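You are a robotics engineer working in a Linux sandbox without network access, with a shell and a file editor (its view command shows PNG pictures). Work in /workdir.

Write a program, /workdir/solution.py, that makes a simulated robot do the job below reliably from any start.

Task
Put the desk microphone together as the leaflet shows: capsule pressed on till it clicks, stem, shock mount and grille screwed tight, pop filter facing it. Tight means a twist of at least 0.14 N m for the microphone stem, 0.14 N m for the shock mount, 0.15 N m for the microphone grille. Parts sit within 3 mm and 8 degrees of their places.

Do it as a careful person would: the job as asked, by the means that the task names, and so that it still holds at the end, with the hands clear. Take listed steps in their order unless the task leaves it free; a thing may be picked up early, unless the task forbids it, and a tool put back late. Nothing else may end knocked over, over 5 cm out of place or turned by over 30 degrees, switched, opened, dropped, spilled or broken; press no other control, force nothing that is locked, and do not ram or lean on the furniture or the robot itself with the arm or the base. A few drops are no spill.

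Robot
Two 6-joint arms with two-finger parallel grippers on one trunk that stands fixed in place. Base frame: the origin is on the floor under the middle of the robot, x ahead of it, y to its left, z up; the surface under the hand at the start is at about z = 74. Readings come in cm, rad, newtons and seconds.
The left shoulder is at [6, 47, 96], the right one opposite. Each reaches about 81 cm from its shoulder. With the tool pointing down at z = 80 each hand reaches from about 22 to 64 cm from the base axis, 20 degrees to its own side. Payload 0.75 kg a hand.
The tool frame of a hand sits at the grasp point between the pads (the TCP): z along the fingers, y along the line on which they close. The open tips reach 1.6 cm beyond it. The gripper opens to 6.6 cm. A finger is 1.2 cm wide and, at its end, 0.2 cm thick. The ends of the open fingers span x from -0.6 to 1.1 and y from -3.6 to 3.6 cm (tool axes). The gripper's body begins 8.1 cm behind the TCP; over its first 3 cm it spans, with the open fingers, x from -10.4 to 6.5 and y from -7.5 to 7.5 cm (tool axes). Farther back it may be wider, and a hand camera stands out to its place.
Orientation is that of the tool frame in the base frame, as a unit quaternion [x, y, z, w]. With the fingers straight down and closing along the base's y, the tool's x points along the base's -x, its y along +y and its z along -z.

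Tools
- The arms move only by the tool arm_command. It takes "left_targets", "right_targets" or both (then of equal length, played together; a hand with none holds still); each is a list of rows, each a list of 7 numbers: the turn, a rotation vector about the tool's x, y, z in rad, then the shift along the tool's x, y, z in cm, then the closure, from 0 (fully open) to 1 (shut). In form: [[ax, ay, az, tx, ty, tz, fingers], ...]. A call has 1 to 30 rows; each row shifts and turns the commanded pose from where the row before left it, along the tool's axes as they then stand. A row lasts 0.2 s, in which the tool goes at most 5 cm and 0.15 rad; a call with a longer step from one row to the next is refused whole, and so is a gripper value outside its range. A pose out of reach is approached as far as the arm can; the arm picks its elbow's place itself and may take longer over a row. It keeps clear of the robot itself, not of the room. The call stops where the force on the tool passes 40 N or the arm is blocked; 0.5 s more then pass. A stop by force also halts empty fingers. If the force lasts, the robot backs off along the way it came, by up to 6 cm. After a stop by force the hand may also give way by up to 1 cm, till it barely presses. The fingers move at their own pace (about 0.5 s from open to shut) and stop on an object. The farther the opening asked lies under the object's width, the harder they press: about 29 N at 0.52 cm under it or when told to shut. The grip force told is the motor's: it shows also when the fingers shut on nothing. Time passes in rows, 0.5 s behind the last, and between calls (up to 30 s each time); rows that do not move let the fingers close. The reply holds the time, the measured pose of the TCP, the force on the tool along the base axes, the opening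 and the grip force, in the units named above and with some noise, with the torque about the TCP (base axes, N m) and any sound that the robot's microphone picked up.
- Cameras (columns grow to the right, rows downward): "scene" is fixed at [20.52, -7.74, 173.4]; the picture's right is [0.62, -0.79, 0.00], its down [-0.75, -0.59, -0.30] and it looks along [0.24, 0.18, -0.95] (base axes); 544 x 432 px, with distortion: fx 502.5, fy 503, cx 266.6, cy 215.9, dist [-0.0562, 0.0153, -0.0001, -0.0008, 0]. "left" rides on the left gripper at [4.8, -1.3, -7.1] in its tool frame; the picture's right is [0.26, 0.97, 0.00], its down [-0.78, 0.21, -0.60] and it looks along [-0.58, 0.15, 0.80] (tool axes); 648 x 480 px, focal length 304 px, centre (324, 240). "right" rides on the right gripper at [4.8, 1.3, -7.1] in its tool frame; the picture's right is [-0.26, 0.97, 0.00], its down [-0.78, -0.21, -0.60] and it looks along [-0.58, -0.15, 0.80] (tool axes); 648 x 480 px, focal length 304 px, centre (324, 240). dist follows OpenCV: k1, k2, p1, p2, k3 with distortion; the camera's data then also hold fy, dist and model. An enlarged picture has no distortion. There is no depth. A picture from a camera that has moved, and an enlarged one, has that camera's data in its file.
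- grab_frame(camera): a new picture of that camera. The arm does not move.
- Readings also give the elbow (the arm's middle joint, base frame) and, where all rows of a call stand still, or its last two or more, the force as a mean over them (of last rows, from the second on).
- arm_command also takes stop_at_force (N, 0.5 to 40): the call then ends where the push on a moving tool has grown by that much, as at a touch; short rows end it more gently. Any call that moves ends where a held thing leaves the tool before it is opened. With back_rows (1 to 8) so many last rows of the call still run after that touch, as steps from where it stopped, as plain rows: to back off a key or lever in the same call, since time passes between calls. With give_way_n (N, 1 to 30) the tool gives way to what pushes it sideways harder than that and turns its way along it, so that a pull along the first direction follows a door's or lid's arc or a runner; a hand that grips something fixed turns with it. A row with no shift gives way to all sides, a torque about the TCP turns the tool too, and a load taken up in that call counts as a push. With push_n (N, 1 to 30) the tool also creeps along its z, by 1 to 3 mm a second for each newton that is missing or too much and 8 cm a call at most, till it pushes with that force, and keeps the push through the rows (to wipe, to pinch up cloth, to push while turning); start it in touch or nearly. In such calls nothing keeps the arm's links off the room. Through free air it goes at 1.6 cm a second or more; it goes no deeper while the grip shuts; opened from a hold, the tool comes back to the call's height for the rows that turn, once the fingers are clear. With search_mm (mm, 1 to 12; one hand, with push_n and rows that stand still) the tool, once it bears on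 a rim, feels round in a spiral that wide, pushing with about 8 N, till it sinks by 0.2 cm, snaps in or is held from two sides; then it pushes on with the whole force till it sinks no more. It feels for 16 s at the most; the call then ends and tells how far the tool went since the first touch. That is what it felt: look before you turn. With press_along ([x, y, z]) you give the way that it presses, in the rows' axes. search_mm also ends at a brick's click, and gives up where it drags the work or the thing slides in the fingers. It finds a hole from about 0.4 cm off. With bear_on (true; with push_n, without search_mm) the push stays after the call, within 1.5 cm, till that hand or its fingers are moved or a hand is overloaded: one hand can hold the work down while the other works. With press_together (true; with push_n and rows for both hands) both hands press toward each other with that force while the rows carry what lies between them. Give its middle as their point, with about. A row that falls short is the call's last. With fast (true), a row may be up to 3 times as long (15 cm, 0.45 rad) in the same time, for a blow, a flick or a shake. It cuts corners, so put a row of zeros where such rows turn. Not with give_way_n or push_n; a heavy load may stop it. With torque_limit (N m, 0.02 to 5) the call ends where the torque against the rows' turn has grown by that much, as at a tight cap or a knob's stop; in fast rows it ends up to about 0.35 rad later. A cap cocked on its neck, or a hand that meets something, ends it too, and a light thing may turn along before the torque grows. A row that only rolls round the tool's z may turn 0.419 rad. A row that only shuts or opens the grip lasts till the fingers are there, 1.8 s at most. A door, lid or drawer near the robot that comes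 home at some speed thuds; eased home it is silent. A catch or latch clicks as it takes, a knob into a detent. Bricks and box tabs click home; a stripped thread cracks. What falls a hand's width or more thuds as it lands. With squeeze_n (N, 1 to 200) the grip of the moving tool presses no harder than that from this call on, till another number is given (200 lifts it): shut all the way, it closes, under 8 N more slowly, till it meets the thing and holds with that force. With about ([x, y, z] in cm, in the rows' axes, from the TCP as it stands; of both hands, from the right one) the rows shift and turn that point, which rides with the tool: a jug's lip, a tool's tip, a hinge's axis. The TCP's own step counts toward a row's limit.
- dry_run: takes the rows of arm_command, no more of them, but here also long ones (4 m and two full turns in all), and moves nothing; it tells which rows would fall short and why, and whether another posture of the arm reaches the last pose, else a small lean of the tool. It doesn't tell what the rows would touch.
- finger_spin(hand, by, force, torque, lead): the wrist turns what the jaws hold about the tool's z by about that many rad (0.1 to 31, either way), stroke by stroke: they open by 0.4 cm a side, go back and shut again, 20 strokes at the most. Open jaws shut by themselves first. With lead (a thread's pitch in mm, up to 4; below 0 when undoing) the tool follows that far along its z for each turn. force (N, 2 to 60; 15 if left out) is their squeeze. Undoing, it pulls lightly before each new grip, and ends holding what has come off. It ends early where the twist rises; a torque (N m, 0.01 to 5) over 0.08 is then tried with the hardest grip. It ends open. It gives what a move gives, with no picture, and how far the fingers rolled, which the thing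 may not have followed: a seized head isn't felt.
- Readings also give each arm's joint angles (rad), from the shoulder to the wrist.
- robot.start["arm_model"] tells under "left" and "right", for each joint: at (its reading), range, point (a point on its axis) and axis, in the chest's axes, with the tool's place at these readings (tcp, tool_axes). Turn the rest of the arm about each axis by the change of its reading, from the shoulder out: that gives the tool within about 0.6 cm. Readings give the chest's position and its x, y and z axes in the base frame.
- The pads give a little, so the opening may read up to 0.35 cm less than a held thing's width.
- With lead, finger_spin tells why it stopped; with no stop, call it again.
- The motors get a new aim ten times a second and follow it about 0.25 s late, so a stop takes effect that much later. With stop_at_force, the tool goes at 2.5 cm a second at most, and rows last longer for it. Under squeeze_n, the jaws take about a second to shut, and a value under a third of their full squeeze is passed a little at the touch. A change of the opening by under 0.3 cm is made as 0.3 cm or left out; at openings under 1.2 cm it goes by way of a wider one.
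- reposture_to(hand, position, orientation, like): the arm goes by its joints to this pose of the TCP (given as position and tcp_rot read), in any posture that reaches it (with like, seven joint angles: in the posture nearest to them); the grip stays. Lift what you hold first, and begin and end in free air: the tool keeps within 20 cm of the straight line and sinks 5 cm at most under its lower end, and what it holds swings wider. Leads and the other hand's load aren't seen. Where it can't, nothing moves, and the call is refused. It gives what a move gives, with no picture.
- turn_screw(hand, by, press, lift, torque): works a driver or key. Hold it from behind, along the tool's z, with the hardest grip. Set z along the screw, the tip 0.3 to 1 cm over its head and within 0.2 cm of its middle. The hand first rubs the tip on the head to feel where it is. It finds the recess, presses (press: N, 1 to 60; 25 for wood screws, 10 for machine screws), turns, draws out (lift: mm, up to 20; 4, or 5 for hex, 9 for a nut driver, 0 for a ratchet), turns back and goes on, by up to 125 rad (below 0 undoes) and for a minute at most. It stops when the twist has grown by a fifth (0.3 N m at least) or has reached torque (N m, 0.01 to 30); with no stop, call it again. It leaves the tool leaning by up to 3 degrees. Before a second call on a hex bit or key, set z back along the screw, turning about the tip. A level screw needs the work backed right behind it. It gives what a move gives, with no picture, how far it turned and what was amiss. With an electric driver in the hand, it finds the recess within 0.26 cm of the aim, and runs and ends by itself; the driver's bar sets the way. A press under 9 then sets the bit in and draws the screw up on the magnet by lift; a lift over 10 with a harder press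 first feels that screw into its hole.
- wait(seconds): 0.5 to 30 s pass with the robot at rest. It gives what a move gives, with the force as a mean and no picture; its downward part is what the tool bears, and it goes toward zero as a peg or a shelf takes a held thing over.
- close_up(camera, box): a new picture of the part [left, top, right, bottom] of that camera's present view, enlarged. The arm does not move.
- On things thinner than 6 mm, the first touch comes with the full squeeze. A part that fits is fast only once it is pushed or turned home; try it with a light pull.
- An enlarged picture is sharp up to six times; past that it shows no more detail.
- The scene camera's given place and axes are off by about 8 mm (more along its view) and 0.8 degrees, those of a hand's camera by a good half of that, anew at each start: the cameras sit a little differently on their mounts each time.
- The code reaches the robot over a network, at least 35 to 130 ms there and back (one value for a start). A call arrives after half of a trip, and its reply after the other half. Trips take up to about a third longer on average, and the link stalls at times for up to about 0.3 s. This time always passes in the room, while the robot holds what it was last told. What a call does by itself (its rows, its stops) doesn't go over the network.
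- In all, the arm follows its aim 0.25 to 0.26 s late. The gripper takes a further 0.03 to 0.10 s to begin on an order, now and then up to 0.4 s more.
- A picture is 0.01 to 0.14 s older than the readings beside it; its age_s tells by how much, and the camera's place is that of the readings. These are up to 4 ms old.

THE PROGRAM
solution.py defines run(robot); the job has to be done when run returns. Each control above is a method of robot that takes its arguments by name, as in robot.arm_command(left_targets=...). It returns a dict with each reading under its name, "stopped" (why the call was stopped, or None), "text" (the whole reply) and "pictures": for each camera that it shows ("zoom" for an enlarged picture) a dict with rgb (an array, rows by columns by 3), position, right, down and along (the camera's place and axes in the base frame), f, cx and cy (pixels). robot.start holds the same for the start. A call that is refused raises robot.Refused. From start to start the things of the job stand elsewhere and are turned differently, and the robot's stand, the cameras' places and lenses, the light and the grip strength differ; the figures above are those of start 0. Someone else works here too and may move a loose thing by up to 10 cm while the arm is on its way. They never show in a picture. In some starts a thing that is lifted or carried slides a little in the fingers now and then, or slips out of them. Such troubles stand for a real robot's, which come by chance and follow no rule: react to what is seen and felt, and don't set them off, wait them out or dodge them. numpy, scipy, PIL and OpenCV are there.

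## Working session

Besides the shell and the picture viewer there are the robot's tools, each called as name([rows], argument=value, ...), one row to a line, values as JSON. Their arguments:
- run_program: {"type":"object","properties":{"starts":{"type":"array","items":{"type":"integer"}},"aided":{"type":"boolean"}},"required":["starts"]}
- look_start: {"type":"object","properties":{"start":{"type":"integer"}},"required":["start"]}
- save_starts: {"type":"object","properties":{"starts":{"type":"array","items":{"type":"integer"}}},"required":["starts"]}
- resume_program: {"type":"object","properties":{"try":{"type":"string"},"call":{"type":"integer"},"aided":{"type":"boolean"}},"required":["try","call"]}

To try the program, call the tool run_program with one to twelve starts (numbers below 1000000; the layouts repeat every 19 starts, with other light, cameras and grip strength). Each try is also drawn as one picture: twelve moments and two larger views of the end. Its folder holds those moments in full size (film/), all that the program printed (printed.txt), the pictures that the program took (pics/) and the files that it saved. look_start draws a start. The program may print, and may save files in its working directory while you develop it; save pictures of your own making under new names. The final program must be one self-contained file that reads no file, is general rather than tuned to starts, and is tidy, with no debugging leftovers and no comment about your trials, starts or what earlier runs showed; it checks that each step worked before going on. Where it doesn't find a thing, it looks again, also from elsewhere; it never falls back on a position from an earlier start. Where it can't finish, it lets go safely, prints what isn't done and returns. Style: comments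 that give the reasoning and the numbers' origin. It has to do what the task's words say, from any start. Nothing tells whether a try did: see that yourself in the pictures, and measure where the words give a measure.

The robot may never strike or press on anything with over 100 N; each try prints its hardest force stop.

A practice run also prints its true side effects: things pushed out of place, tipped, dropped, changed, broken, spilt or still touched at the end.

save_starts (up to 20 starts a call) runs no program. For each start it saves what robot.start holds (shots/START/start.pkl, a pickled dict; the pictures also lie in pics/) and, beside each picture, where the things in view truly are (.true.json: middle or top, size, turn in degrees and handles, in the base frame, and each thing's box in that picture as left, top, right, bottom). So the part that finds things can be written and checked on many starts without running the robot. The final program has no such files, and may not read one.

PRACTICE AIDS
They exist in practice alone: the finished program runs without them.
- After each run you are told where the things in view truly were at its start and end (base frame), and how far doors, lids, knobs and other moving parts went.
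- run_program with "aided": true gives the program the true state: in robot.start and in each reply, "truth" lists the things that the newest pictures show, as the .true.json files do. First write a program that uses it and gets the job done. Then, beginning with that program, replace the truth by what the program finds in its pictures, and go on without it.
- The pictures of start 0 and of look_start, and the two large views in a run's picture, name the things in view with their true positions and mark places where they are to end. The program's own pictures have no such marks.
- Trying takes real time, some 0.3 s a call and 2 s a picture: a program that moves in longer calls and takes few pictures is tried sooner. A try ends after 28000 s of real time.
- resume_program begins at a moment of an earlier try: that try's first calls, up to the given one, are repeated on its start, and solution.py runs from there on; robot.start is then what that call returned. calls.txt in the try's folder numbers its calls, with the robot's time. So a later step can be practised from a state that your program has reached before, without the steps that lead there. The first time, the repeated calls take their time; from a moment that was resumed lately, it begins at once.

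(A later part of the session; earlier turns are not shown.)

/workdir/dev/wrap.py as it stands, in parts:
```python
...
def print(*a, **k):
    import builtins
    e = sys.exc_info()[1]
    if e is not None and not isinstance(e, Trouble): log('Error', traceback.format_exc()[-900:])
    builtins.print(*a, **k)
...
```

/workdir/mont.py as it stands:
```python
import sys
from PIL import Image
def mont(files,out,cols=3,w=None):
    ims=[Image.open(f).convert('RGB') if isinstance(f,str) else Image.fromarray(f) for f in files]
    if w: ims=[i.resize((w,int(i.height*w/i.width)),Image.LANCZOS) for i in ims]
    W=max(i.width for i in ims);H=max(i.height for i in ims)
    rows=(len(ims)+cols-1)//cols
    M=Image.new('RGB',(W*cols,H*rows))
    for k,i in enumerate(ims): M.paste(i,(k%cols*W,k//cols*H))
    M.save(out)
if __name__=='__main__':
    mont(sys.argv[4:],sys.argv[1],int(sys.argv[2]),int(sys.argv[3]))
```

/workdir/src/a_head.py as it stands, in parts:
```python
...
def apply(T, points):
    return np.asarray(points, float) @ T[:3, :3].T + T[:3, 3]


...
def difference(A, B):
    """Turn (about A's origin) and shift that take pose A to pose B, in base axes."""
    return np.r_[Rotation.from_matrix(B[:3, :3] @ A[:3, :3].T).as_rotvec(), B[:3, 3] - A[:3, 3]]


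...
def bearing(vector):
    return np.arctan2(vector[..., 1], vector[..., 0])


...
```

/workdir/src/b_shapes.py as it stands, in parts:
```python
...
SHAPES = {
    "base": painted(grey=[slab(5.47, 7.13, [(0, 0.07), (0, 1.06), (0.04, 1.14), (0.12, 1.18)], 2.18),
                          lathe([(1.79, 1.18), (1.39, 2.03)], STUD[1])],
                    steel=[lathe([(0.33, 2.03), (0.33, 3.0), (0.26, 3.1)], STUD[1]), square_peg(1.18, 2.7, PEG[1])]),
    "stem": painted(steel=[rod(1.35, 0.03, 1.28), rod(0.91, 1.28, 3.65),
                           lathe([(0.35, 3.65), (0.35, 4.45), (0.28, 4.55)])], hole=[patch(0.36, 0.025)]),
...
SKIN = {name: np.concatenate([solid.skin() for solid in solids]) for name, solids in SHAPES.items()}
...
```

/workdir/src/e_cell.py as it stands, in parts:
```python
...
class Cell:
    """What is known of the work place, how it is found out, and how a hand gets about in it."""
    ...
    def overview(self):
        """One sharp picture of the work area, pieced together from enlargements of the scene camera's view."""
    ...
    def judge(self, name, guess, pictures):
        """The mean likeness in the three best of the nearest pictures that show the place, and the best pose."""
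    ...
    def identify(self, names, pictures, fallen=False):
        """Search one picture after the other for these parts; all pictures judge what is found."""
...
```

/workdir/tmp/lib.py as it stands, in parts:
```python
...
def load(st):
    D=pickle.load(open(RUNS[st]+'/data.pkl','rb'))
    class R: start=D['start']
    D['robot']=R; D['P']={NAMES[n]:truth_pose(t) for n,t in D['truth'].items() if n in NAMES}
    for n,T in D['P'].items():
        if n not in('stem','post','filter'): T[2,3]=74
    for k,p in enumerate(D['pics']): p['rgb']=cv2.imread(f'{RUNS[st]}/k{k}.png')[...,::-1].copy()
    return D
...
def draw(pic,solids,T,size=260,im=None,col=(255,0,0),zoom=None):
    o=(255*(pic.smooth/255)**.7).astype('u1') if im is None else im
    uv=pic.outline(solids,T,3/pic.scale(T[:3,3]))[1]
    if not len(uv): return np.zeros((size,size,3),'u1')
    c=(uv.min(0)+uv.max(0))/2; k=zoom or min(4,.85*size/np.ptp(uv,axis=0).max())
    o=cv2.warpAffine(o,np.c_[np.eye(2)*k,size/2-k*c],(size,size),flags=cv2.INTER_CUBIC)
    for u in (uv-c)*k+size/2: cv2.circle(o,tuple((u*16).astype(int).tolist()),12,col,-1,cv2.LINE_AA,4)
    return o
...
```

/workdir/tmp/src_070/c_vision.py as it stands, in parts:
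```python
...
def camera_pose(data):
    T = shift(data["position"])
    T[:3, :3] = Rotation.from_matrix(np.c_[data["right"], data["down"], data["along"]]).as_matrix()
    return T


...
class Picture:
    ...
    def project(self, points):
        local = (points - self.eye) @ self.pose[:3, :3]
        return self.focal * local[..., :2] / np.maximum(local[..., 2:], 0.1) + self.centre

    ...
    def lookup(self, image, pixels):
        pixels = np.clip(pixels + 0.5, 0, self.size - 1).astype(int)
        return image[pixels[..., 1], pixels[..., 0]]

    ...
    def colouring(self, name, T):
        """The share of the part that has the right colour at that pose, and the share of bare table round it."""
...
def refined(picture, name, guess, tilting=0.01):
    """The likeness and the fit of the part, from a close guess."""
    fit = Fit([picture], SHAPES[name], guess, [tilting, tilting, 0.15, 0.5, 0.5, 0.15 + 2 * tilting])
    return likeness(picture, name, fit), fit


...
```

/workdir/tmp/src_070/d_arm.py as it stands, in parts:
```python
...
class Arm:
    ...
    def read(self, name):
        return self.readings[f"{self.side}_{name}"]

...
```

```bash
cd /workdir && cat src/f_plan.py
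```

```text
# ---------------------------------------------------------------- choosing grips and places

# What each part goes on, how high its underside is over that one's at first touch and when home, and how far
# it may stand over its home until it is screwed or pressed.
Seat = collections.namedtuple("Seat", "support rim home rise")
SEATS = {"stem": Seat("base", 3.2, 2.2, 0.55), "mount": Seat("stem", 4.6, 3.7, 0.5),
         "body": Seat("mount", 4.4, 1.65, 0), "capsule": Seat("body", 9.15, 8.45, 0.3),
         "grille": Seat("body", 8.4, 7.85, 0.3), "foam": Seat("grille", 4.4, 0.2, 3.2),
         "post": Seat("base", 2.8, 1.3, 0), "filter": Seat("post", 11.7, 10.2, 0)}
# Where a part is carried: the height over its underside and its width there. The base is slid by its stud.
GRIPS = {"base": (3.45, 0.7), "stem": (2.6, 1.8), "mount": (3.2, 5.4), "body": (6.3, 4.1), "capsule": (1.5, 2.0),
         "grille": (2.6, 4.1), "foam": (3.0, 5.6), "post": (9.4, 1.2), "filter": (9.0, 0.7)}
# The same near the foot, for a part that lies or stands on its head.
LOW_GRIPS = {"stem": (0.7, 2.6), "mount": (2.5, 5.4), "capsule": (0.4, 2.0), "filter": (1.1, 1.7)}
# The same for turning the screwed parts, whose axis must then be the tool's: the TCP's height when they are home.
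TWISTS = {"stem": (2.2, 2.6), "mount": (3.9, 5.4), "grille": (2.8, 4.1)}
PAD = np.array([0.5, 0, 0.6])  # the middle of the pads, in the tool frame
TWIST_AXIS = 0.3 * X  # the pads end 0.25 cm beside the roll axis, so a screw is held a little farther in
TURNS = {"base": 1, "post": 4, "filter": 2}  # how many turns about its axis leave a part alike; round ones get 36
SAFE = 39  # from this x on, a part that falls is unlikely to roll over the table's edge, 20 cm away
STROKE = 2.2  # the roll joint turns screws between minus and plus this angle

Grasp = collections.namedtuple("Grasp", "tool width cost")  # the tool's pose in the part's frame
Way = collections.namedtuple("Way", "cost arm grasp pose key")  # an arm's hold on a part at a pose


def grasps(name):
    """The fingers close across the part's axis and lean along it. Steep leans serve for a part that lies;
    a thin one is then taken with the very tips, which must stay off the table. The tips also reach farthest."""
    headings = range(0, {"base": 360, "post": 90}.get(name, 1), 15)
    most = 50 if name == "base" else 150
    found = []
    for heading, lean in itertools.product(headings, range(-most, most + 1, 10)):
        thin = name in ("stem", "capsule", "post") and abs(lean) > 30
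        backs = (0, 0.45, 0.85) if thin else (0, 0.85) if lean == 50 else (0,)
        low = lean > 60 if name == "stem" else abs(lean) > 100 and name in ("mount", "capsule")
        for (height, width), back in itertools.product([GRIPS[name]] + ([LOW_GRIPS[name]] if low else []), backs):
            centre = UP * height + STUD * (name == "base")
            tool = shift(centre) @ hand_pose(heading * DEG, lean * DEG) @ shift(-PAD - UP * back)
            found.append(Grasp(tool, width, 5 * back + (heading > 0 and name == "post") / 2))
    if name == "filter":  # when it lies, its disc is flat on the table and the foot is all there is to take
        height, width = LOW_GRIPS[name]
        for lean, back in itertools.product(range(40, 141, 10), (0.45, 0.85)):
            tool = shift(UP * height) @ hand_pose(90 * DEG, lean * DEG) @ shift(-PAD - UP * back)
            found.append(Grasp(tool, width, 1 + 5 * back))
    return found


GRASPS = {name: grasps(name) for name in GRIPS}


def opening(width):
    return min(width + 1.6, OPEN)


def seat(name, poses):
    """The part's pose when home, upright over the top of its support."""
    support, rim, home, _ = SEATS[name]
    axis = {"stem": STUD, "post": PEG}.get(name, 0)
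    top = apply(poses[support], axis + UP * rim)
    return shift(top + UP * (home - rim)) @ turn(UP * bearing(poses["base" if name in ROUND else support][:2, 0]))


def assembled(base, before=None):
    """The poses of the parts that are on the base when the turn of that part comes, or at the end."""
    poses = {"base": base}
    for name in itertools.takewhile(lambda name: name != before, ORDER):
        poses[name] = seat(name, poses)
    return poses


BUILT = assembled(np.eye(4))


def twisting_pose(arm, name, part, roll):
    """The hand upright over a screwed part, with its roll joint at that angle."""
    centre = apply(part, UP * TWISTS[name][0])
    return placed(hand_pose(arm.heading(centre) - roll), centre) @ shift(-TWIST_AXIS)


def effort(arm, T):
    """Upright hands with the camera on the near side, and joints far from their ends, are the most exact."""
    twist, bend, roll = np.moveaxis(arm.chain.angles(T), -1, 0)[3:]
    terms = [np.arccos(np.clip(-T[..., 2, 2], -1, 1)) / 0.8, twist / 1.2, roll / 2.5,
             np.maximum(0, 6 - arm.chain.spare(T)) / 3, np.maximum(0, 0.6 - bend) / 0.25]
    return np.square(terms).sum(0) + np.maximum(0, 2 * T[..., 2, 0])


def crowding(arm, T, gap, points):
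    """The cost of the hand's least clearance as it comes in to T: none from 2.5 cm on, endless under 0.8."""
    least = 2.5
    for back in (0, 3, 7):
        pose = arm.chain.backed(T, back)
        least = min(least, arm.clearance(arm.chain.angles(pose), gap, points) if arm.chain.reaches(pose, 0.3) else 0)
        if least < 0.8:
            return np.inf
    return (2.5 - least) ** 2


class Holds:
    """The ways to hold a part at a pose among these points, and to lift it straight from there.

    Their efforts are known at once, for each arm, grasp and turn about the part's axis; the dearer
    clearance is worked out only for those that come into question.
    """

    def __init__(self, arms, name, pose, points, lift=2.5, setbacks=np.zeros((1, 1))):
        self.arms, self.grasps, self.known = arms, GRASPS[name], {}
        self.points = points[(norm(points - pose[:3, 3]) < 28) | (points[:, 2] > TABLE + 12)]
        pose = shift(UP * max(0, TABLE + 0.07 - apply(pose, CORNERS[name])[:, 2].min())) @ pose  # if seen too low
        count = TURNS.get(name, 36)
        self.variants = np.array([pose @ turn(UP * 2 * np.pi * k / count) for k in range(count)])
        tools = self.variants @ np.array([[grasp.tool] for grasp in self.grasps])
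        # The hand points down, and closes level or, on a part that lies, nearly so.
        slant = abs(tools[..., 2, 1])
        fitting = (tools[..., 2, 2] < -0.45) & (slant < 0.55)
        self.efforts = np.full((2, *fitting.shape), np.inf)
        for efforts, arm in zip(self.efforts, arms):
            T = tools[fitting]
            possible = arm.chain.reaches(T) & (arm.chain.spare(shift(lift * UP) @ T) > 0.3)
            efforts[fitting] = np.where(possible, effort(arm, T), np.inf)
        self.efforts += 5 * slant + [[grasp.cost] for grasp in self.grasps] + setbacks[..., None]

    def way(self, key):
        """The cheapest way for one arm and grasp."""
            arm, grasp, efforts = self.arms[key[0]], self.grasps[key[1]], self.efforts[key]
            best = Way(np.inf, arm, grasp, None, key)
            for k in np.argsort(efforts):
                if efforts[k] >= best.cost:
                    break
                cost = efforts[k] + crowding(arm, self.variants[k] @ grasp.tool, opening(grasp.width), self.points)
                if cost < best.cost:
                    best = Way(cost, arm, grasp, self.variants[k], key)
            self.known[key] = best


def cheapest(*holds, limit=np.inf):
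    """The least joint cost under limit (or else inf), and the ways, of holds that share arm and grasp."""
    bounds, best = sum(one.efforts.min(-1) for one in holds), (np.inf, *[None] * len(holds))
    for key in sorted(np.ndindex(bounds.shape), key=bounds.item):
        if bounds[key] >= min(limit, best[0]):
            break
        if holds[0].way(key).cost < np.inf:
            ways = [one.way(key) for one in holds]
            if sum(way.cost for way in ways) < min(limit, best[0]):
                best = (sum(way.cost for way in ways), *ways)
    return best


class Planner(Cell):
    """Chooses which hand takes a part and how, where the microphone is built, and where parts wait."""

    def __init__(self, robot):
        super().__init__(robot)
        self.spot = None  # where the stud is to be
        # Extra costs, by arm and grasp, of holds that have failed in taking a part, and in seating it.
        self.missed, self.misled = ({name: np.zeros((2, len(GRASPS[name]))) for name in GRASPS} for _ in range(2))

    @contextlib.contextmanager
    def blaming(self, setbacks, name, way):
        """After trouble, this hold and those like it count dearer, so that it isn't simply repeated."""
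        try:
            yield
        except Trouble:
            setbacks[name][way.key[0], [grasp.tool[:3, 2] @ way.grasp.tool[:3, 2] > 0.95 for grasp in GRASPS[name]]] += 3
            raise

    @property
    def site(self):
        """The base's pose when it has been slid to the spot."""
        return shift((self.spot - apply(self.poses["base"], STUD)) * [1, 1, 0]) @ self.poses["base"]

    def cloud(self, poses, without=()):
        return np.concatenate([self.others] + [apply(T, SKIN[name]) for name, T in poses.items() if name not in without])

    def holds(self, name, pose=None, poses=None):
        """The holds on the part where it is, or at that pose, with the others where they are, or at poses."""
        points = self.cloud(poses or self.poses, [name])
        if pose is None:
            return Holds(self.arms, name, self.poses[name], points, setbacks=self.missed[name])
        return Holds(self.arms, name, pose, points)

    def seatings(self, name, poses):
        """The holds in which the part can be seated."""
        lift = SEATS[name].rim - SEATS[name].home + 1.5
        return Holds(self.arms, name, seat(name, poses), self.cloud(poses, [name]), lift, self.misled[name])

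    def steadying(self, poses):
        """The cost and the tool pose of the left hand's hold on the body: level, between mount and grille."""
        centre, points, options = poses["body"][:3, 3] + 5.3 * UP, self.cloud(poses, ROUND[:5]), []
        for aside in np.arange(-40, 41, 10) * DEG:
            T = placed(hand_pose(self.left.heading(centre) + aside, 88 * DEG), centre) @ shift(-0.4 * X)
            options.append((effort(self.left, T) / 10 + crowding(self.left, T, OPEN, points), T))
        return min(options, key=lambda option: option[0])

    def hindrance(self, site):
        """A function that tells how far points lie outside the base's lane and the hands' room round the stud."""
        base, stud = self.poses["base"], apply(site, STUD)
        rim = apply(base, SKIN["base"][SKIN["base"][:, 2] < 0.3])[:, :2]
        lane = KDTree(np.linspace(rim, rim + (site - base)[:2, 3], 20).reshape(-1, 2))
        return lambda points: np.minimum(lane.query(points[:, :2])[0] - 1.8, norm((points - stud)[:, :2]) - 9)

    def in_the_way(self, site):
        outside = self.hindrance(site)
        return [name for name in ROUND
                if name not in self.built and outside(apply(self.poses[name], SKIN[name])).min() < 0]

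    def choose_site(self):
        """The right hand must stand upright over the grille with room to turn, the left reach the body from
        the side, and the post and filter come straight from their board. Few parts should have to be moved."""
        base, sites = self.poses["base"], []
        racked = {name: self.poses[name] for name in RACKED if name in self.poses and name not in self.built}
        fixed = self.cloud(racked)
        tolls = {name: 1 if cheapest(self.holds(name))[0] < np.inf else 6 for name in ROUND if name not in self.built}
        for spot in [apply(base, STUD), *grid(np.arange(31, 50, 2), np.arange(-24, 7, 2))]:
            site = shift((spot - apply(base, STUD)) * [1, 1, 0]) @ base
            spare = self.right.chain.spare(twisting_pose(self.right, "grille", assembled(site)["grille"], 0))
            way = norm(site[:3, 3] - base[:3, 3])
            if spare > 2.5 and self.hindrance(site)(fixed[fixed[:, 2] < TABLE + 4]).min(initial=1) > 0:
                risks = (max(0, 7 - spare) / 3) ** 2 + max(0, SAFE - spot[0]) / 3
                sites.append((sum(map(tolls.get, self.in_the_way(site))) + way / 15 + risks, site))
        picks = {name: Holds(self.arms, name, racked[name], self.cloud(racked, [name, "post"]))
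                 for name in racked.keys() - {"board"}}
        best = (np.inf, None)
        for cost, site in sorted(sites, key=lambda one: one[0]):
            if cost + 2 > best[0]:  # the holds cost this much at the least
                break
            poses = assembled(site)
            if "grille" not in self.fast:
                twists = [twisting_pose(self.right, "stem", poses["stem"], roll) for roll in np.linspace(-1, 1, 9) * STROKE]
                cost += 2 * max(crowding(self.right, T, OPEN, fixed) for T in twists) + self.steadying(poses | racked)[0]
            for name, holds in picks.items():
                if cost < best[0]:
                    seatings = self.seatings(name, assembled(site, name))
                    cost += min(cheapest(holds, seatings, limit=20)[0], cheapest(seatings)[0] + 20)
            best = min(best, (cost, site), key=lambda one: one[0])
        if best[1] is None:
            raise Trouble("there is no room to build the microphone")
        self.spot = apply(best[1], STUD)

    def leg(self, handle):
        """A hold on that part of the microphone and how far it can slide it toward the site, the farther the better."""
        holds, points = self.holds(handle), self.obstacles(without=self.built)
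        way = (self.site - self.poses["base"])[:3, 3]
        steps, best = np.linspace(0, way, int(norm(way) / 3) + 2), (np.inf, None, None)
        for key in sorted(np.ndindex(holds.efforts.shape[:2]), key=holds.efforts.min(-1).item):
            if holds.efforts[key].min() + 3 >= best[0]:
                break
            worst, arm, grasp, pose, _ = pick = holds.way(key)
            for k, step in enumerate(steps[1:] if worst < np.inf else [], 1):
                T = shift(step) @ pose @ grasp.tool
                worst = max(worst, effort(arm, T) + crowding(arm, T, opening(grasp.width), points))
                if worst + 3 >= best[0]:
                    break
                best = min(best, ((worst + 3) * (len(steps) - 1) / k, pick, step), key=lambda one: one[0])
        if best[1] is None:
            raise Trouble("no hand can slide the base")
        return best[1:]

    def onward(self, name):
        """The poses of all parts when this one's turn comes."""
        return self.poses | assembled(self.site, name)

    def carriage(self, name, pose=None):
        """The cost, the pick and the put of taking the part to its seat in one hold, when its turn comes."""
        later = self.onward(name)
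        return cheapest(self.holds(name, pose, later), self.seatings(name, later))

    def obstructor(self, name, movable):
        """Of these parts, the one most in the way of an arm that is to take this one, and points on that arm."""
        _, way = cheapest(self.holds(name, None, {other: T for other, T in self.poses.items() if other not in movable}))
        if not way or not movable:
            return None, ()
        q = way.arm.chain.angles(way.arm.chain.backed(way.pose @ way.grasp.tool, 1))
        rooms = {other: way.arm.distances(q, OPEN, apply(self.poses[other], SKIN[other])).min() for other in movable}
        nearest = min(rooms, key=rooms.get)
        return (nearest, way.arm.skin(q)) if rooms[nearest] < 4 else (None, ())

    def spots(self, name, near, avoid=()):
        """Free spots for the part: near that place, with room round them, off the points to avoid, and about
        48 cm from a shoulder, where that hand can lean any way."""
        spots = grid(np.arange(29, 57, 3), np.arange(-35, 30, 3)) + UP * TABLE
        room = KDTree(np.vstack([self.cloud(self.poses, [name]), *avoid])[:, :2]).query(spots[:, :2])[0]
        room = np.minimum(room - 2.5, self.hindrance(self.site)(spots)) - RADIUS[name]
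        reach = np.min([abs(norm((spots - arm.chain.shoulder)[:, :2]) - 48) for arm in self.arms], 0)
        risks = np.maximum(0, 5 - room) / 2 + np.maximum(0, SAFE - spots[:, 0]) / 10
        order = np.argsort(norm(spots - near) / 20 + reach / 6 + risks)
        return spots[order[room[order] > 0.5]]

    def staging(self, name, avoid):
        """A pick and a put that stand the part on a free spot, or else lay it there so that it can be stood up."""
        picks, later, spots = self.holds(name), self.onward(name), self.spots(name, self.poses[name][:3, 3], avoid)
        seatings, best = self.seatings(name, later), (np.inf, None, None)
        for rank, spot in enumerate(spots[:80:2]):
            pose = resting(name, spot)
            cost, pick, put = cheapest(picks, self.holds(name, pose), limit=best[0] - rank / 4)
            if cost < np.inf:
                cost += rank / 4 + min(30, cheapest(self.holds(name, pose, later), seatings, limit=30)[0])
                best = min(best, (cost, pick, put), key=lambda one: one[0])
        for spot in spots[:20:2] if best[1] is None else []:
            standing = self.holds(name, resting(name, spot))
            for heading in np.arange(0, 360, 15) * DEG:
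                lying = self.holds(name, resting(name, spot, heading, LYING[name]))
                cost, pick, put = cheapest(picks, lying, limit=best[0])
                if cost < np.inf:
                    cost += cheapest(lying, standing, limit=best[0] - cost)[0]
                    best = min(best, (cost, pick, put), key=lambda one: one[0])
        return best[1:]
```

```bash
cd /workdir && cat src/h_join.py
```

```text
# ---------------------------------------------------------------- joining parts

def rolls(angle, step):
    """Rows that roll the tool by that angle, in steps of at most that size."""
    count = int(abs(angle) / step) + 1
    return [np.r_[0, 0, angle / count, 0, 0, 0]] * count


class Fitter(Handler):
    """Seats the parts and makes them fast."""

    def __init__(self, robot):
        super().__init__(robot)
        self.carried = set()  # the parts that have been over their seats
        self.turned = collections.Counter()  # how far each screwed part has been turned since it was seated

    def inspect(self, picture, name):
        """Find the microphone, and then the part by itself, since it has play or may not be home.

        A part that sits askew, on the rim or beside its seat counts as loose again, at the pose found.
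        Tells whether enough of the part was in view.
        """
        self.sight(picture)
        rise = 0 if name in self.fast else SEATS[name].rise
        home, picture = seat(name, self.poses), picture.behind(self.pieces([name]))
        fit, askew = (best_fit([picture], SHAPES[name], shift(0.6 * rise * UP) @ home,
                               [tilt, tilt, 0.01, aside, aside, up + rise / 3])
                      for tilt, aside, up in ((0.015, 0.12, 0.08), (0.2, 0.5, 0.7)))
        if fit.length < 4:
            return False
        off = difference(home, askew.pose)
        amiss = norm(off[:2]) > 8 * DEG or norm(off[3:5]) > 0.35 or off[5] > rise + 0.35
        if (name not in self.fast and amiss and askew.quality > max(0.55, fit.quality + 0.12)
                and not self.is_refuted(name, askew.pose)):
            self.built, self.poses[name] = [other for other in self.built if other != name], askew.pose
            raise Askew(f"the {name} sits askew")
        if fit.quality < 0.4:
            raise Trouble(f"the {name} is not on its seat")
        self.poses[name] = fit.pose
        return True

    def tap(self, arm, goal, spot, rim, deepest):
        """Rise, come down over the spot and feel for the seat. The friction in the joints is steady only after
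        some way in one direction, hence the run-up. Returns the height reached."""
        for _ in range(3):
            arm.move(shift(spot + UP * (rim + 1.1)) @ goal)
            if (arm.pose - goal)[2, 3] > rim + 0.4:
                break
        else:
            return -np.inf  # a thread has caught and holds the hand down
        arm.move(shift(spot + UP * (rim + 0.45)) @ goal)
        return arm.lower(shift(spot) @ goal, deepest)

    def feel(self, arm, name, goal):
        """Tap at the likeliest spots round the goal, where the part touches its seat, until it sinks in."""
        rim, needed = 0.0, 0.8
        if SEATS[name].rim - SEATS[name].home < 1.2:
            # These sink in by 0.3 to 0.6 cm, no more than the eye errs; a tap beside the hole tells the rim's height.
            rim, needed = self.tap(arm, goal, 0.5 * goal[:3, 1], 0.3, 1.2), 0.2
            if rim > 0.12:  # seldom is the rim that high, but friction in the joints can feign a touch
                rim = min(rim, self.tap(arm, goal, -0.5 * goal[:3, 1], 0.3, 1.2))
            if abs(rim) > 0.4:
                return False
        spots = grid(*[np.linspace(-0.6, 0.6, 31)] * 2)
        belief = np.exp(-0.5 * (norm(spots) / 0.2) ** 2)
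        for _ in range(8):
            if self.tap(arm, goal, spots[belief.argmax()], rim, needed + 0.1 - rim) < rim - needed:
                return True
            # A part finds its hole from about 0.15 cm off, so the hole is unlikely to be that near to this tap.
            belief *= 1 - 0.9 * np.exp(-(norm((spots - (arm.pose - goal)[:3, 3])[:, :2]) / 0.15) ** 4)
        return False

    def aim(self, arm, spin):
        """The tool pose at which the load, turned by spin about its axis, just touches its seat."""
        name = arm.load
        return shift(UP * (SEATS[name].rim - SEATS[name].home)) @ seat(name, self.poses) @ spin @ inverse(arm.held)

    def outlook(self, arm, T):
        """A tool pose near T, as high, from which the camera sees about half of the load's support.

        From T itself the load may hide it, and under a leaning hand it lies beyond the picture's edge.
        """
        support, points, gap = SEATS[arm.load].support, self.obstacles(arm), arm.read("finger_gap")
        least, views = min(2, arm.clearance(arm.chain.angles(T), gap, points) - 0.3), [(-1, T)]
        across, under = T[:3, 1] * [1, 1, 0], self.poses[support]
        for aside, back in itertools.product((0, 2.5, -2.5, 5, -5), (0, 3, 6, 9)):
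            step = aside * across + back * np.cross(UP, across)
            halfway, P = (arm.chain.within(shift(share * step) @ T, 0.3) for share in (0.5, 1))
            if all(arm.chain.reaches(pose, 0.2) and arm.clearance(arm.chain.angles(pose), gap, points) > least
                   for pose in (halfway, P)):
                eye = (inverse(under) @ P @ arm.on_mount(arm.errors))[:3, 3]
                seen = arm.would_see(P, apply(under, outline(SHAPES[support], eye, 0.2)[0]), self.pieces([support]))
                views.append((min(0.5, seen.mean()) - 0.015 * norm(step), P))
        return max(views, key=lambda view: view[0])[1]

    def line_up(self, arm, spin):
        """Come down to 1.5 cm over the seat, seeing load and seat in the same pictures; returns the aim."""
        name, support = arm.load, SEATS[arm.load].support
        for height in (2.2, 1.5):
            arm.glide(self.outlook(arm, shift(height * UP) @ self.aim(arm, spin)))
            if support == "base":
                self.sight(self.measure(arm))
            else:
                self.inspect(self.measure(arm), support)
        goal = self.aim(arm, spin)
        arm.glide(shift(1.5 * UP) @ goal)
        return goal

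    def insert(self, name, way):
        """Carry the load to its seat, let it sink in as far as it goes under a few newtons, and let go."""
        arm, depth = way.arm, SEATS[name].rim - SEATS[name].home
        spin = turn(UP * (bearing(way.pose[:, 0]) - bearing(seat(name, self.poses)[:, 0])))
        self.carried.add(name)
        self.left.clicked = self.right.clicked = False
        self.travel(arm, arm.chain.angles(arm.chain.within(shift(3.5 * UP) @ self.aim(arm, spin), 0.3)))
        for _ in range(4):
            goal = self.line_up(arm, spin)
            if name == "foam" or self.feel(arm, name, goal):  # the foam centres itself on the grille's dome
                break
        else:
            arm.glide(shift(2.5 * UP) @ goal)
            raise Trouble(f"the {name} doesn't find its seat")
        if name == "foam":  # narrowed, it jams at the foot of the dome; set free between the fingers, it slides on
            arm.lower(goal, 1.1, 0.35)
            arm.fingers(way.grasp.width + 0.3)
        else:
            arm.ease()
            arm.lower(arm.pose, depth, 0.4)
        self.let_go(arm, opening(way.grasp.width))
        self.poses[name], self.turned[name] = seat(name, self.poses), 0
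        self.built.append(name)
        self.inspect(self.look(arm), name)
        arm.move(arm.chain.backed(arm.pose, 3))

    def come_over(self, name, tool):
        """Bring the open right hand over a seated part; tool gives its pose for the work from the part's."""
        arm = self.right
        self.travel(arm, arm.chain.angles(arm.chain.backed(tool(self.poses[name]), 5)))
        self.inspect(self.look(arm), name)
        arm.glide(arm.chain.backed(tool(self.poses[name]), 4))

    def steady_body(self):
        """The body turns freely in the mount, so the left hand holds it while the grille is screwed on."""
        arm = self.left
        self.use(arm)
        cost, T = self.steadying(self.poses)
        if cost == np.inf:
            raise Trouble("the left hand can't get at the body")
        arm.fingers(OPEN)
        self.travel(arm, arm.chain.angles(arm.chain.backed(T, 7)))
        for back in (7, 4):
            arm.glide(arm.chain.backed(T, back))
            before = middle("body", self.poses["body"])
            self.inspect(self.look(arm), "body")
            T = shift(middle("body", self.poses["body"]) - before) @ T
        self.close_at(arm, T, "body", GRIPS["body"][1])

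    def twist(self, arm):
        """The torque against tightening (N m)."""
        return -np.dot(arm.read("wrist_torque"), arm.pose[:3, 2])

    def stroke(self, arm):
        """Roll on to the stroke's end; tells whether the thread has come tight on the way.

        A free thread takes up to 0.1 N m and the reading errs by 0.05, so tight is 0.35 N m, which leaves
        well over the 0.15 asked. Or it is 0.25 N m kept up for 0.3 rad: then the base turns, or the pads slip.
        """
        while arm.q[5] < STROKE - 0.1:
            if arm.send(rolls(min(STROKE - arm.q[5], 2.8), 0.1), torque_limit=0.18, about=TWIST_AXIS.tolist()):
                twists = []
                while len(twists) < 10 or (len(twists) < 30 and max(twists[-3:]) > 0.17):
                    arm.send(rolls(0.02, 0.1))
                    twists.append(self.twist(arm))
                    if np.mean(twists[-2:]) > 0.35 or sum(twist > 0.25 for twist in twists) >= 15:
                        return True
        return False

    def unscrew(self, arm, name):
        """Undo all that was turned and a little more, so that the part drops into the start of its thread."""
        left = self.turned.pop(name) + 0.5
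        while True:
            angle = min(left, arm.q[5] + STROKE + 0.5)
            arm.send(rolls(-angle, 0.1), about=TWIST_AXIS.tolist())
            left -= angle
            if left <= 0:
                return
            arm.fingers(OPEN)
            arm.send(rolls(STROKE - arm.q[5], 0.4), about=TWIST_AXIS.tolist())
            arm.fingers(0)

    def screw(self, name):
        """Turn the part home in strokes of 0.7 turns; the threads take three to five turns."""
        arm, width = self.right, TWISTS[name][1]

        def tool(pose):  # from above, heights are seen best on the whole microphone
            return twisting_pose(arm, name, placed(pose, np.r_[pose[:2, 3], seat(name, self.poses)[2, 3]]), -STROKE)

        if name == "grille":
            self.steady_body()
        else:
            self.use(arm)
        arm.fingers(OPEN)
        self.come_over(name, tool)
        for _ in range(12):
            arm.glide(shift(2.2 * UP) @ tool(self.poses[name]))
            self.inspect(self.look(arm), name)  # each stroke may shove the base a little
            self.close_at(arm, tool(self.poses[name]), name, width)
            arm.lower(arm.pose, 0.6)  # a light push, or the hand may creep up and lift the part off its thread
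            tight = self.stroke(arm)
            self.turned[name] += arm.q[5] + STROKE
            if tight and self.turned[name] < 1.5 * 2 * np.pi:  # so early, the thread is crossed: begin anew
                self.unscrew(arm, name)
                tight = False
            if tight:
                break
            arm.ease()
            arm.fingers(OPEN)
            arm.glide(shift(2.2 * UP) @ arm.pose, 1.2)  # clear of the part, which a rubbing finger would undo
            arm.send(rolls(-STROKE - arm.q[5], 0.4))
        self.let_go(arm, OPEN, 5)
        if name == "grille":
            self.let_go(self.left, OPEN, 7)
        self.sight(self.look(arm), 0.25)  # the base turns along once the thread is tight
        if not tight:
            raise Trouble(f"the {name} doesn't come tight")

    def press(self, name, forces):
        """Press the part down with the shut fingertips, harder and harder until it clicks."""
        arm = self.right

        def tool(pose):  # the middle of the fingertips, on the axis of the seat and as high as the part's top
            top = seat(name, self.poses)[:3, 3] * [1, 1, 0] + UP * (pose[2, 3] + HEIGHT[name])
            return placed(hand_pose(arm.heading(top)), top) @ shift([-PAD[0], 0, -1.6])

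        self.use(arm)
        arm.fingers(OPEN)
        self.come_over(name, tool)
        arm.fingers(0)
        arm.glide(shift(1.2 * UP) @ tool(self.poses[name]))
        goal = tool(seat(name, self.poses))
        arm.lower(goal, 0.8)
        for force in forces:
            if not arm.clicked:
                arm.send([np.zeros(6)] * 5, push_n=force)
        arm.forget_slack()
        arm.glide(shift(3 * UP) @ arm.pose)
        arm.fingers(OPEN)
        self.inspect(self.look(arm), name)

    def fasten(self, name):
        """The body, the post and the filter just rest on their seats."""
        if name in TWISTS:
            self.screw(name)
        elif name == "capsule":
            self.press(name, (10, 16, 20, 24, 27, 30, 30))  # it takes 20 to 24 N
            if not any(arm.clicked for arm in self.arms):
                raise Trouble("the capsule doesn't click")
        elif name == "foam" and (self.poses[name] - seat(name, self.poses))[2, 3] > 0.15:  # mostly it slides home
            self.press(name, (6,))
            if (self.poses[name] - seat(name, self.poses))[2, 3] > 0.35:
                raise Trouble("the foam is not all the way down")
        self.fast.append(name)
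```

```bash
cd /workdir && cat lg.sh sum.sh; ls runs | tail -14; head -c 3500 runs/071_start49/log.txt | cut -c1-200; echo; head -30 runs/071_start54/log.txt | cut -c1-200
```

```text
# lg.sh RUNDIR FROMCALL TOCALL [grep -v pattern] [width]
awk -v a=$2 -v b=$3 '$1+0>=a && $1+0<=b' runs/$1/log.txt | grep -av "CHECKPOINT\|LINE\|TROUBLE${4:+\\|$4}" | sed 's/ tilt 0 pic.*//; s/ pic [0-9]*$//; s/  */ /g; s/^ *\([0-9]*\) [0-9]* /\1 /; s/\[ /[/g; s/ \]/]/g; s/<genexpr>/meas/' | cut -c1-${5:-200}
# sum.sh RUNPREFIX : troubles and ends
for d in runs/$1*; do echo "== $d"; grep -a "trouble\|END\|Error\|STOP\|NOTE\|HEARD" $d/log.txt | grep -v "HEARD snap\|except (" | cut -c1-${3:-150} | head -${2:-14}; done
069_start40
069_start41
070_start42
070_start43
070_start44
070_start45
070_start46
070_start48
071_start49
071_start50
071_start51
071_start52
071_start53
071_start54
  77   251 calibrated 20 rms 0.51 [ 0.1 -0.1 -0.2 -0.4  1.   5.9] [-1.9 -0.4  0.5  4.   0.8 -3. ] [-0.15 -0.15  0.  ]
  82   258 !! trouble: the base has been moved during the calibration
  82   258 TROUBLE
 158   478 calibrated 20 rms 0.52 [ 0.1 -0.2  0.1 -0.4  1.   5.9] [-1.8 -0.5  0.6  3.9  0.8 -2.7] [-0.23 -0.09  0.  ]
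 163   485 !! trouble: the base has been moved during the calibration
 163   485 TROUBLE
 239   703 calibrated 20 rms 0.54 [ 0.1 -0.1 -0.  -0.4  1.   5.9] [-1.9 -0.5  0.7  4.   0.8 -2.8] [-0.2  -0.13  0.  ]
 244   710 !! trouble: the base has been moved during the calibration
 244   710 TROUBLE
 320   932 calibrated 20 rms 0.55 [ 0.1 -0.2  0.1 -0.4  0.9  6. ] [-1.8 -0.5  0.6  4.   0.8 -2.7] [-0.23 -0.11  0.  ]
 325   939 !! trouble: the base has been moved during the calibration
 325   939 TROUBLE
 401  1163 calibrated 20 rms 0.58 [ 0.1 -0.3  0.2 -0.4  0.9  5.9] [-1.8 -0.5  0.6  4.   0.8 -2.7] [-0.25 -0.08  0.  ]
 406  1170 !! trouble: the base has been moved during the calibration
 406  1170 TROUBLE
 482  1390 calibrated 20 rms 0.54 [ 0.1 -0.2  0.  -0.4  0.9  6. ] [-1.8 -0.5  0.7  4.   0.8 -2.8] [-0.21 -0.14  0.  ]
 487  1397 !! trouble: the base has been moved during the calibration
 487  1397 TROUBLE
 563  1613 calibrated 20 rms 0.58 [ 0.1 -0.1 -0.  -0.4  0.9  5.9] [-1.8 -0.6  0.7  4.   0.8 -2.7] [-0.24 -0.17  0.  ]
 568  1620 !! trouble: the base has been moved during the calibration
 568  1620 TROUBLE
 644  1836 calibrated 20 rms 0.55 [ 0.1 -0.1 -0.  -0.4  1.   6. ] [-1.8 -0.5  0.7  3.9  0.8 -2.7] [-0.24 -0.14  0.  ]
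 649  1843 !! trouble: the base has been moved during the calibration
 649  1843 TROUBLE
 725  2061 calibrated 20 rms 0.54 [ 0.1 -0.2  0.1 -0.4  0.9  5.9] [-1.8 -0.5  0.6  4.   0.9 -2.7] [-0.21 -0.13  0.  ]
 730  2068 !! trouble: the base has been moved during the calibration
 730  2068 TROUBLE
 806  2287 calibrated 20 rms 0.54 [ 0.1 -0.2  0.1 -0.4  0.9  5.9] [-1.8 -0.5  0.6  4.   0.8 -2.7] [-0.25 -0.13  0.  ]
 811  2294 !! trouble: the base has been moved during the calibration
 811  2294 TROUBLE
 887  2515 calibrated 20 rms 0.53 [ 0.1 -0.2  0.2 -0.4  0.8  6. ] [-1.8 -0.5  0.7  4.   0.8 -2.7] [-0.22 -0.13  0.  ]
 892  2522 !! trouble: the base has been moved during the calibration
 892  2522 TROUBLE
 968  2746 calibrated 20 rms 0.53 [ 0.1 -0.2  0.1 -0.4  1.   5.9] [-1.8 -0.5  0.7  3.9  0.8 -2.7] [-0.25 -0.13  0.  ]
 973  2754 !! trouble: the base has been moved during the calibration
 973  2754 TROUBLE
1049  2975 calibrated 20 rms 0.54 [ 0.1 -0.2  0.1 -0.4  1.   5.9] [-1.8 -0.4  0.5  4.   0.9 -2.8] [-0.22 -0.07  0.  ]
1054  2982 !! trouble: the base has been moved during the calibration
1054  2982 TROUBLE
1130  3204 calibrated 20 rms 0.56 [ 0.1 -0.2  0.1 -0.4  0.9  6. ] [-1.8 -0.6  0.7  4.   0.8 -2.7] [-0.25 -0.15  0.  ]
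1135  3211 !! trouble: the base has been moved during the calibration
1135  3211 TROUBLE
1211  3432 calibrated 20 rms 0.54 [ 0.1 -0.1 -0.  -0.4  0.9  5.9] [-1.9 -0.5  0.6  3.9  0.9 -2.8] [-0.21 -0.17  0.  ]
1216  3439 !! trouble: the base has been moved during the calibration
1216  3439 TROUBLE
1292  3665 calibrated 20 rms 0.55 [ 0.1 -0.1 -0.  -0.4  0.9  5.9] [-1.9 -0.5  0.6  4.   0.8 -2.8] [-0.22 -0.16  0.  ]
1297  3672 !! trouble: the base has been moved during the calibration
1297  3672 TROUBLE
1373  3896 calibrated 20 rms 0.55 [ 0.2 -0.1 -0.1 -0.5  1.   6.1] [-1.9 -0.5  0.5  4.   0.9 -2.7] [-0.19 -0.14  0.  ]
1378  3903 !! trouble: the base has been moved during the calibration

  76   204 calibrated 20 rms 0.47 [-0.2  0.  -0.1  1.2  0.4 -2.4] [-0.2 -0.2  0.3  0.2 -0.6 -2.1] [0.27 0.04 0.  ]
  83   212 !! trouble: the base has been moved during the calibration
  83   212 TROUBLE
 158   417 calibrated 20 rms 0.48 [-0.2 -0.  -0.   1.2  0.4 -2.4] [-0.2 -0.2  0.3  0.2 -0.6 -2.1] [0.23 0.06 0.  ]
 165   425 !! trouble: the base has been moved during the calibration
 165   425 TROUBLE
 240   625 calibrated 20 rms 0.53 [-0.2  0.  -0.1  1.1  0.4 -2.2] [-0.2 -0.3  0.4  0.3 -0.6 -2.1] [0.23 0.01 0.  ]
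 247   632 !! trouble: the base has been moved during the calibration
 247   632 TROUBLE
 297   754 !! trouble: the left hand doesn't see the base well enough
 297   754 TROUBLE
 297   754    let go left None None F [3.8, -3.3, -0.4]
 379   972 calibrated 20 rms 0.46 [-0.1  0.  -0.1  1.1  0.4 -2.2] [-0.2 -0.1  0.2  0.2 -0.6 -2.1] [0.28 0.07 0.  ]
 386   980 !! trouble: the base has been moved during the calibration
 386   980 TROUBLE
 461  1189 calibrated 20 rms 0.5 [-0.1 -0.  -0.1  1.1  0.4 -2.3] [-0.2 -0.2  0.3  0.2 -0.6 -2.1] [0.23 0.03 0.  ]
 468  1197 !! trouble: the base has been moved during the calibration
 468  1197 TROUBLE
 543  1402 calibrated 20 rms 0.49 [-0.1 -0.1  0.   1.2  0.4 -2.4] [-0.2 -0.1  0.2  0.3 -0.6 -2.1] [0.23 0.1  0.  ]
 550  1410 !! trouble: the base has been moved during the calibration
 550  1410 TROUBLE
 625  1610 calibrated 20 rms 0.49 [-0.1 -0.  -0.1  1.1  0.4 -2.3] [-0.2 -0.2  0.3  0.3 -0.6 -2.2] [0.24 0.05 0.  ]
 632  1618 !! trouble: the base has been moved during the calibration
 632  1618 TROUBLE
 682  1737 !! trouble: the left hand doesn't see the base well enough
 682  1737 TROUBLE
 682  1737    let go left None None F [3.6, -3.7, 1.1]
 764  1947 calibrated 20 rms 0.49 [-0.1 -0.1 -0.   1.1  0.4 -2.2] [-0.2 -0.1  0.1  0.2 -0.6 -2.1] [0.27 0.11 0.  ]
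 771  1955 !! trouble: the base has been moved during the calibration
 771  1955 TROUBLE
```

```bash
cd /workdir && ls runs/071_start49 | head; ls runs/071_start49/pics | head -30; head -12 runs/071_start49/calls.txt | cut -c1-200; cat tmp/det.py; cat tmp/s4.py
```

```text
calls.txt
film
film.png
log.txt
pics
printed.txt
solution.py
000_left.json
000_left.png
000_right.json
000_right.png
000_scene.json
000_scene.png
006_zoom.json
006_zoom.png
007_zoom.json
007_zoom.png
008_zoom.json
008_zoom.png
009_zoom.json
009_zoom.png
013_left.json
013_left.png
015_left.json
015_left.png
018_left.json
018_left.png
020_left.json
020_left.png
027_right.json
027_right.png
029_right.json
029_right.png
032_right.json
032_right.png
034_right.json
034_right.png
1 6.7 s arm_command
2 11.5 s arm_command
3 15.5 s arm_command
4 15.6 s close_up
5 15.8 s close_up
6 15.8 s close_up
7 15.9 s close_up
8 36.0 s arm_command
9 37.6 s arm_command
10 37.7 s grab_frame
11 40.5 s arm_command
12 40.6 s grab_frame
exec(open('tmp/lib.py').read())
for st in sorted(RUNS)[int(sys.argv[1])::2]:
    D=load(st); c=Cell(D['robot']); arms=c.arms; E,B=pickle.load(open(f'tmp/err{st}.pkl','rb')); P=D['P']; P['rack']=P['post']@inverse(RACKED['post']); t0=time.time()
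    for a,e in zip(arms,E): a.errors=e
    p=D['pics'][0]; pic=Picture(p,p['pose']); c.identify(['base'],[pic]); o=f"{st} {difference(P['base'],c.poses['base'])[2:5]} {time.time()-t0:.0f}s"
    pic.pose=B@inverse(c.poses['base'])@pic.pose; c.poses['base']=B
    pics=[pic]+[handpic(arms[p['side']=='right'],p) for p in D['pics'] if p['tag']=='cal']
    Dl=B@inverse(P['base']); J=c.judge; bad={}
    def jj(n,T,p):
        r=J(n,T,p)
        if n!='rack' and min(norm(middle(n,r[1])-middle(m,Dl@P[m])) for m in P)>4: bad[n]=max(bad.get(n,0),round(float(r[0]),2))
        return r
    c.judge=jj; c.identify(['rack',*ROUND],pics); del c.judge; o=f'{st} {list(bad.values())}'
    for n in ['rack',*ROUND]:
        o+=f" {n} "+(f"{c.judge(n,c.poses[n],pics)[0]:.2f}/{norm(difference(Dl@P[n],c.poses[n])[3:]):.1f}" if n in c.poses else 'MISSING')
    c.chart(pics); print(o,len(c.others),f'{time.time()-t0:.0f}s',flush=True)
    c.robot=None
    for a in arms: a.robot=None
    pickle.dump(c,open(f'tmp/cell{st}.pkl','wb'))
exec(open('/workdir/tmp/dl.py').read())
GT=pickle.load(open('/workdir/tmp/gt.pkl','rb'))
class U(pickle.Unpickler):
    def persistent_load(s, n): return globals()[n]
def state(d): return U(open(sorted(glob.glob(f'{d}/state_*.pkl'))[0],'rb')).load()
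def cmp(n,T,G):
    a=np.degrees(np.arccos(np.clip(T[:3,2]@G[:3,2],-1,1)))
    return f'{norm(middle(n,T)-middle(n,G)):.1f}cm {a:.0f}deg'
sel=sys.argv[2:]
for f in [f for f in GT if not sel or tag(f) in sel][int(sys.argv[1])::2]:
    D=pickle.load(open(f,'rb')); n=D['name']; G=GT[f]; t0=time.time(); run=os.path.dirname(f)
    c=Cell.__new__(Cell); c.refuted=[]; c.poses=dict(D['known'])
    for g in GT:
        if os.path.dirname(g)==run and g<f:
            E=pickle.load(open(g,'rb')); m=E['name']
            if m in D['truth']: c.poses[m]=shift(np.subtract(D['truth'][m]['centre'],E['truth'][m]['centre']))@GT[g]
    F=pickle.load(open(run+'/first.pkl','rb')); earlier=unpack(F['scene']); parts=earlier.mask([(s,T) for m,T in F['poses'].items() for s in SHAPES[m]])
    scene=unpack(D['scene']); changed=abs(cv2.blur(scene.tints-earlier.tints,(5,5))/[.25,.1,.06]).max(-1)>1
    scene.scenery=cv2.dilate(changed|parts,None,iterations=3)==0
    pics=[scene]+[unpack(p) for p in D['sweep']]; J=c.judge; seen=[]
    def jj(n,T,p):
        r=J(n,T,p); seen.append((r[0],norm(middle(n,r[1])-middle(n,G)))); return r
    c.judge=jj; c.identify([n],pics[:1] if 0 else pics,fallen=True); del c.judge
    o=f"{tag(f)} {n:8s} {D['truth'][n]['tilt']:3.0f} n{len(seen)//5} good {max([s for s,d in seen if d<3],default=0):.2f} bad {max([s for s,d in seen if d>=3],default=0):.2f} {time.time()-t0:.0f}s"
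    if n in c.poses:
        o+=' '+cmp(n,c.poses[n],G)
        if norm(middle(n,c.poses[n])-middle(n,G))<4:
            it=iter(D['close']+[None]*3); c.arms=[type('A',(),{'chain':type('C',(),{'shoulder':UP})})]; c.use=lambda a:0
            c.view=lambda *a,**k:[unpack(p).behind([(BENCH,np.eye(4))]) for p in [next(it)] if p]; c.score=0
            c.examine(n); o+=f' -> {cmp(n,c.poses[n],G)}' if n in c.poses else ' REFUTED'
            o+=f' {time.time()-t0:.0f}s'
    print(o,flush=True)
```

```bash
cd /workdir && cat tmp/lib.py | head -30; cat runs/071_start49/pics/006_zoom.json; echo; cat runs/071_start49/pics/000_scene.json; ls runs/071_start54/pics | head -20; grep -n "close_up" runs/071_start49/calls.txt | head -12;  ls runs/071_start49/pics | grep zoom.png | head -14
```

```text
import pickle,glob,sys,time,os
sys.path.insert(0,'/workdir')
from mont import mont
for f in os.environ.get('SRC','a_head b_shapes c_vision d_arm e_cell f_plan').split(): exec(compile(open(f'/workdir/src/{f}.py').read(),f,'exec'))
np.set_printoptions(suppress=True,linewidth=220,precision=2)
NAMES={'microphone base':'base','microphone stem':'stem','shock mount':'mount','microphone body':'body','microphone capsule':'capsule','microphone grille':'grille','foam windshield':'foam','pop filter post':'post','pop filter':'filter','peg board':'board'}
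def truth_pose(t):
    T = turn(UP * t['yaw'] * DEG) @ turn(Y * t['tilt'] * DEG); return placed(T, t['centre'] - T[:3, 2] * t['size'][2] / 2)
RUNS={int(d.split('start')[1]):d for d in sorted(glob.glob('/workdir/runs/04[56]_*'))}
def load(st):
    D=pickle.load(open(RUNS[st]+'/data.pkl','rb'))
    class R: start=D['start']
    D['robot']=R; D['P']={NAMES[n]:truth_pose(t) for n,t in D['truth'].items() if n in NAMES}
    for n,T in D['P'].items():
        if n not in('stem','post','filter'): T[2,3]=74
    for k,p in enumerate(D['pics']): p['rgb']=cv2.imread(f'{RUNS[st]}/k{k}.png')[...,::-1].copy()
    return D
def handpic(arm,p):
    T=arm.chain.tool(p['q']+arm.errors[:6])
    arm.readings={arm.side+'_position':arm.chain.tool(p['q'])[:3,3],arm.side+'_tcp_rot':Rotation.from_matrix(arm.chain.tool(p['q'])[:3,:3]).as_quat(),arm.side+'_finger_gap':6.6,arm.side+'_joint angles':np.insert(p['q']*arm.chain.signs,2,0)}
    return Picture(p,T@arm.on_mount(arm.errors),[(s,T@shift(Y*k*p['gap']/2)) for k,s in FINGERS])
def draw(pic,solids,T,size=260,im=None,col=(255,0,0),zoom=None):
    o=(255*(pic.smooth/255)**.7).astype('u1') if im is None else im
    uv=pic.outline(solids,T,3/pic.scale(T[:3,3]))[1]
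    if not len(uv): return np.zeros((size,size,3),'u1')
    c=(uv.min(0)+uv.max(0))/2; k=zoom or min(4,.85*size/np.ptp(uv,axis=0).max())
    o=cv2.warpAffine(o,np.c_[np.eye(2)*k,size/2-k*c],(size,size),flags=cv2.INTER_CUBIC)
    for u in (uv-c)*k+size/2: cv2.circle(o,tuple((u*16).astype(int).tolist()),12,col,-1,cv2.LINE_AA,4)
    return o
import json
{"position": [35.43, 60.65, 134.57], "right": [-0.9931, -0.117, 0.0], "down": [-0.0638, 0.5413, -0.8384], "along": [0.0981, -0.8326, -0.5451], "f": 993.2, "cx": 561.9, "cy": 157.4, "age_s": 0.032}
{"position": [35.43, 60.65, 134.57], "right": [-0.9931, -0.117, 0.0], "down": [-0.0638, 0.5413, -0.8384], "along": [0.0981, -0.8326, -0.5451], "f": 474.6, "cx": 266.6, "cy": 215.9, "fy": 475.1, "dist": [-0.0562, 0.0153, -0.0001, -0.0008, 0], "model": "radial", "age_s": 0.037}000_left.json
000_left.png
000_right.json
000_right.png
000_scene.json
000_scene.png
005_zoom.json
005_zoom.png
006_zoom.json
006_zoom.png
007_zoom.json
007_zoom.png
008_zoom.json
008_zoom.png
009_zoom.json
009_zoom.png
010_zoom.json
010_zoom.png
013_left.json
013_left.png
4:4 15.6 s close_up
5:5 15.8 s close_up
6:6 15.8 s close_up
7:7 15.9 s close_up
79:79 258.1 s close_up
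80:80 258.2 s close_up
81:81 258.3 s close_up
82:82 258.4 s close_up
85:85 260.6 s close_up
86:86 260.7 s close_up
87:87 260.8 s close_up
88:88 260.9 s close_up
006_zoom.png
007_zoom.png
008_zoom.png
009_zoom.png
101_zoom.png
102_zoom.png
1034_zoom.png
1035_zoom.png
1036_zoom.png
1037_zoom.png
103_zoom.png
1040_zoom.png
1041_zoom.png
1042_zoom.png
```

```bash
cd /workdir && cat > tmp/ov.py <<'E'
exec(open('/workdir/tmp/lib.py').read())
def pic_of(path):
    d=json.load(open(path[:-4]+'.json')); d['rgb']=cv2.imread(path)[...,::-1].copy(); return d
def overviews(run):
    "generator of overview pictures from the zoom pictures of a run"
    files=sorted(glob.glob(f'{run}/pics/*_zoom.png'),key=lambda f:int(os.path.basename(f).split('_')[0])); it=iter(files)
    class R:
        def close_up(s,**k): return {'pictures':{'zoom':pic_of(next(it))}}
    c=Cell.__new__(Cell); c.robot=R(); c.first_view=pic_of(f'{run}/pics/000_scene.png'); c.scene=camera_pose(c.first_view); c.at_first=None; c.use=lambda a:0; c.poses={}; c.refuted=[]
    return c
E
cat > tmp/b1.py <<'E'
exec(open('/workdir/tmp/ov.py').read())
ims=[]
for run in sys.argv[1:]:
    c=overviews('runs/'+run); p=c.overview(); p2=c.overview()
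    c.identify(['base'],[p],fallen=True); b=c.poses['base']
    for q in (p,p2):
        s,a=c.judge('base',b,[q]); l,fit=refined(q,'base',b)
        print(run,b[:3,3],np.degrees(bearing(b[:,0])),'score',round(s,2),'q',round(fit.quality,2),'col',np.round(q.colouring('base',fit.pose),2),difference(b,a))
        ims.append(draw(q,SHAPES['base'],a,400))
    pts=apply(b,SKIN['base'][SKIN['base'][:,2]>1.1]); print(np.percentile(p.lookup(p.tints,p.project(pts)),[10,50,90],axis=0))
cv2.imwrite('tmp/o.png',np.hstack(ims)[...,::-1])
E
export OMP_NUM_THREADS=1 OPENBLAS_NUM_THREADS=1; python3 tmp/b1.py 071_start49 071_start54
```

```text
Traceback (most recent call last):
  File "/workdir/tmp/b1.py", line 5, in <module>
    c.identify(['base'],[p],fallen=True); b=c.poses['base']
                                            ~~~~~~~^^^^^^^^
KeyError: 'base'
```

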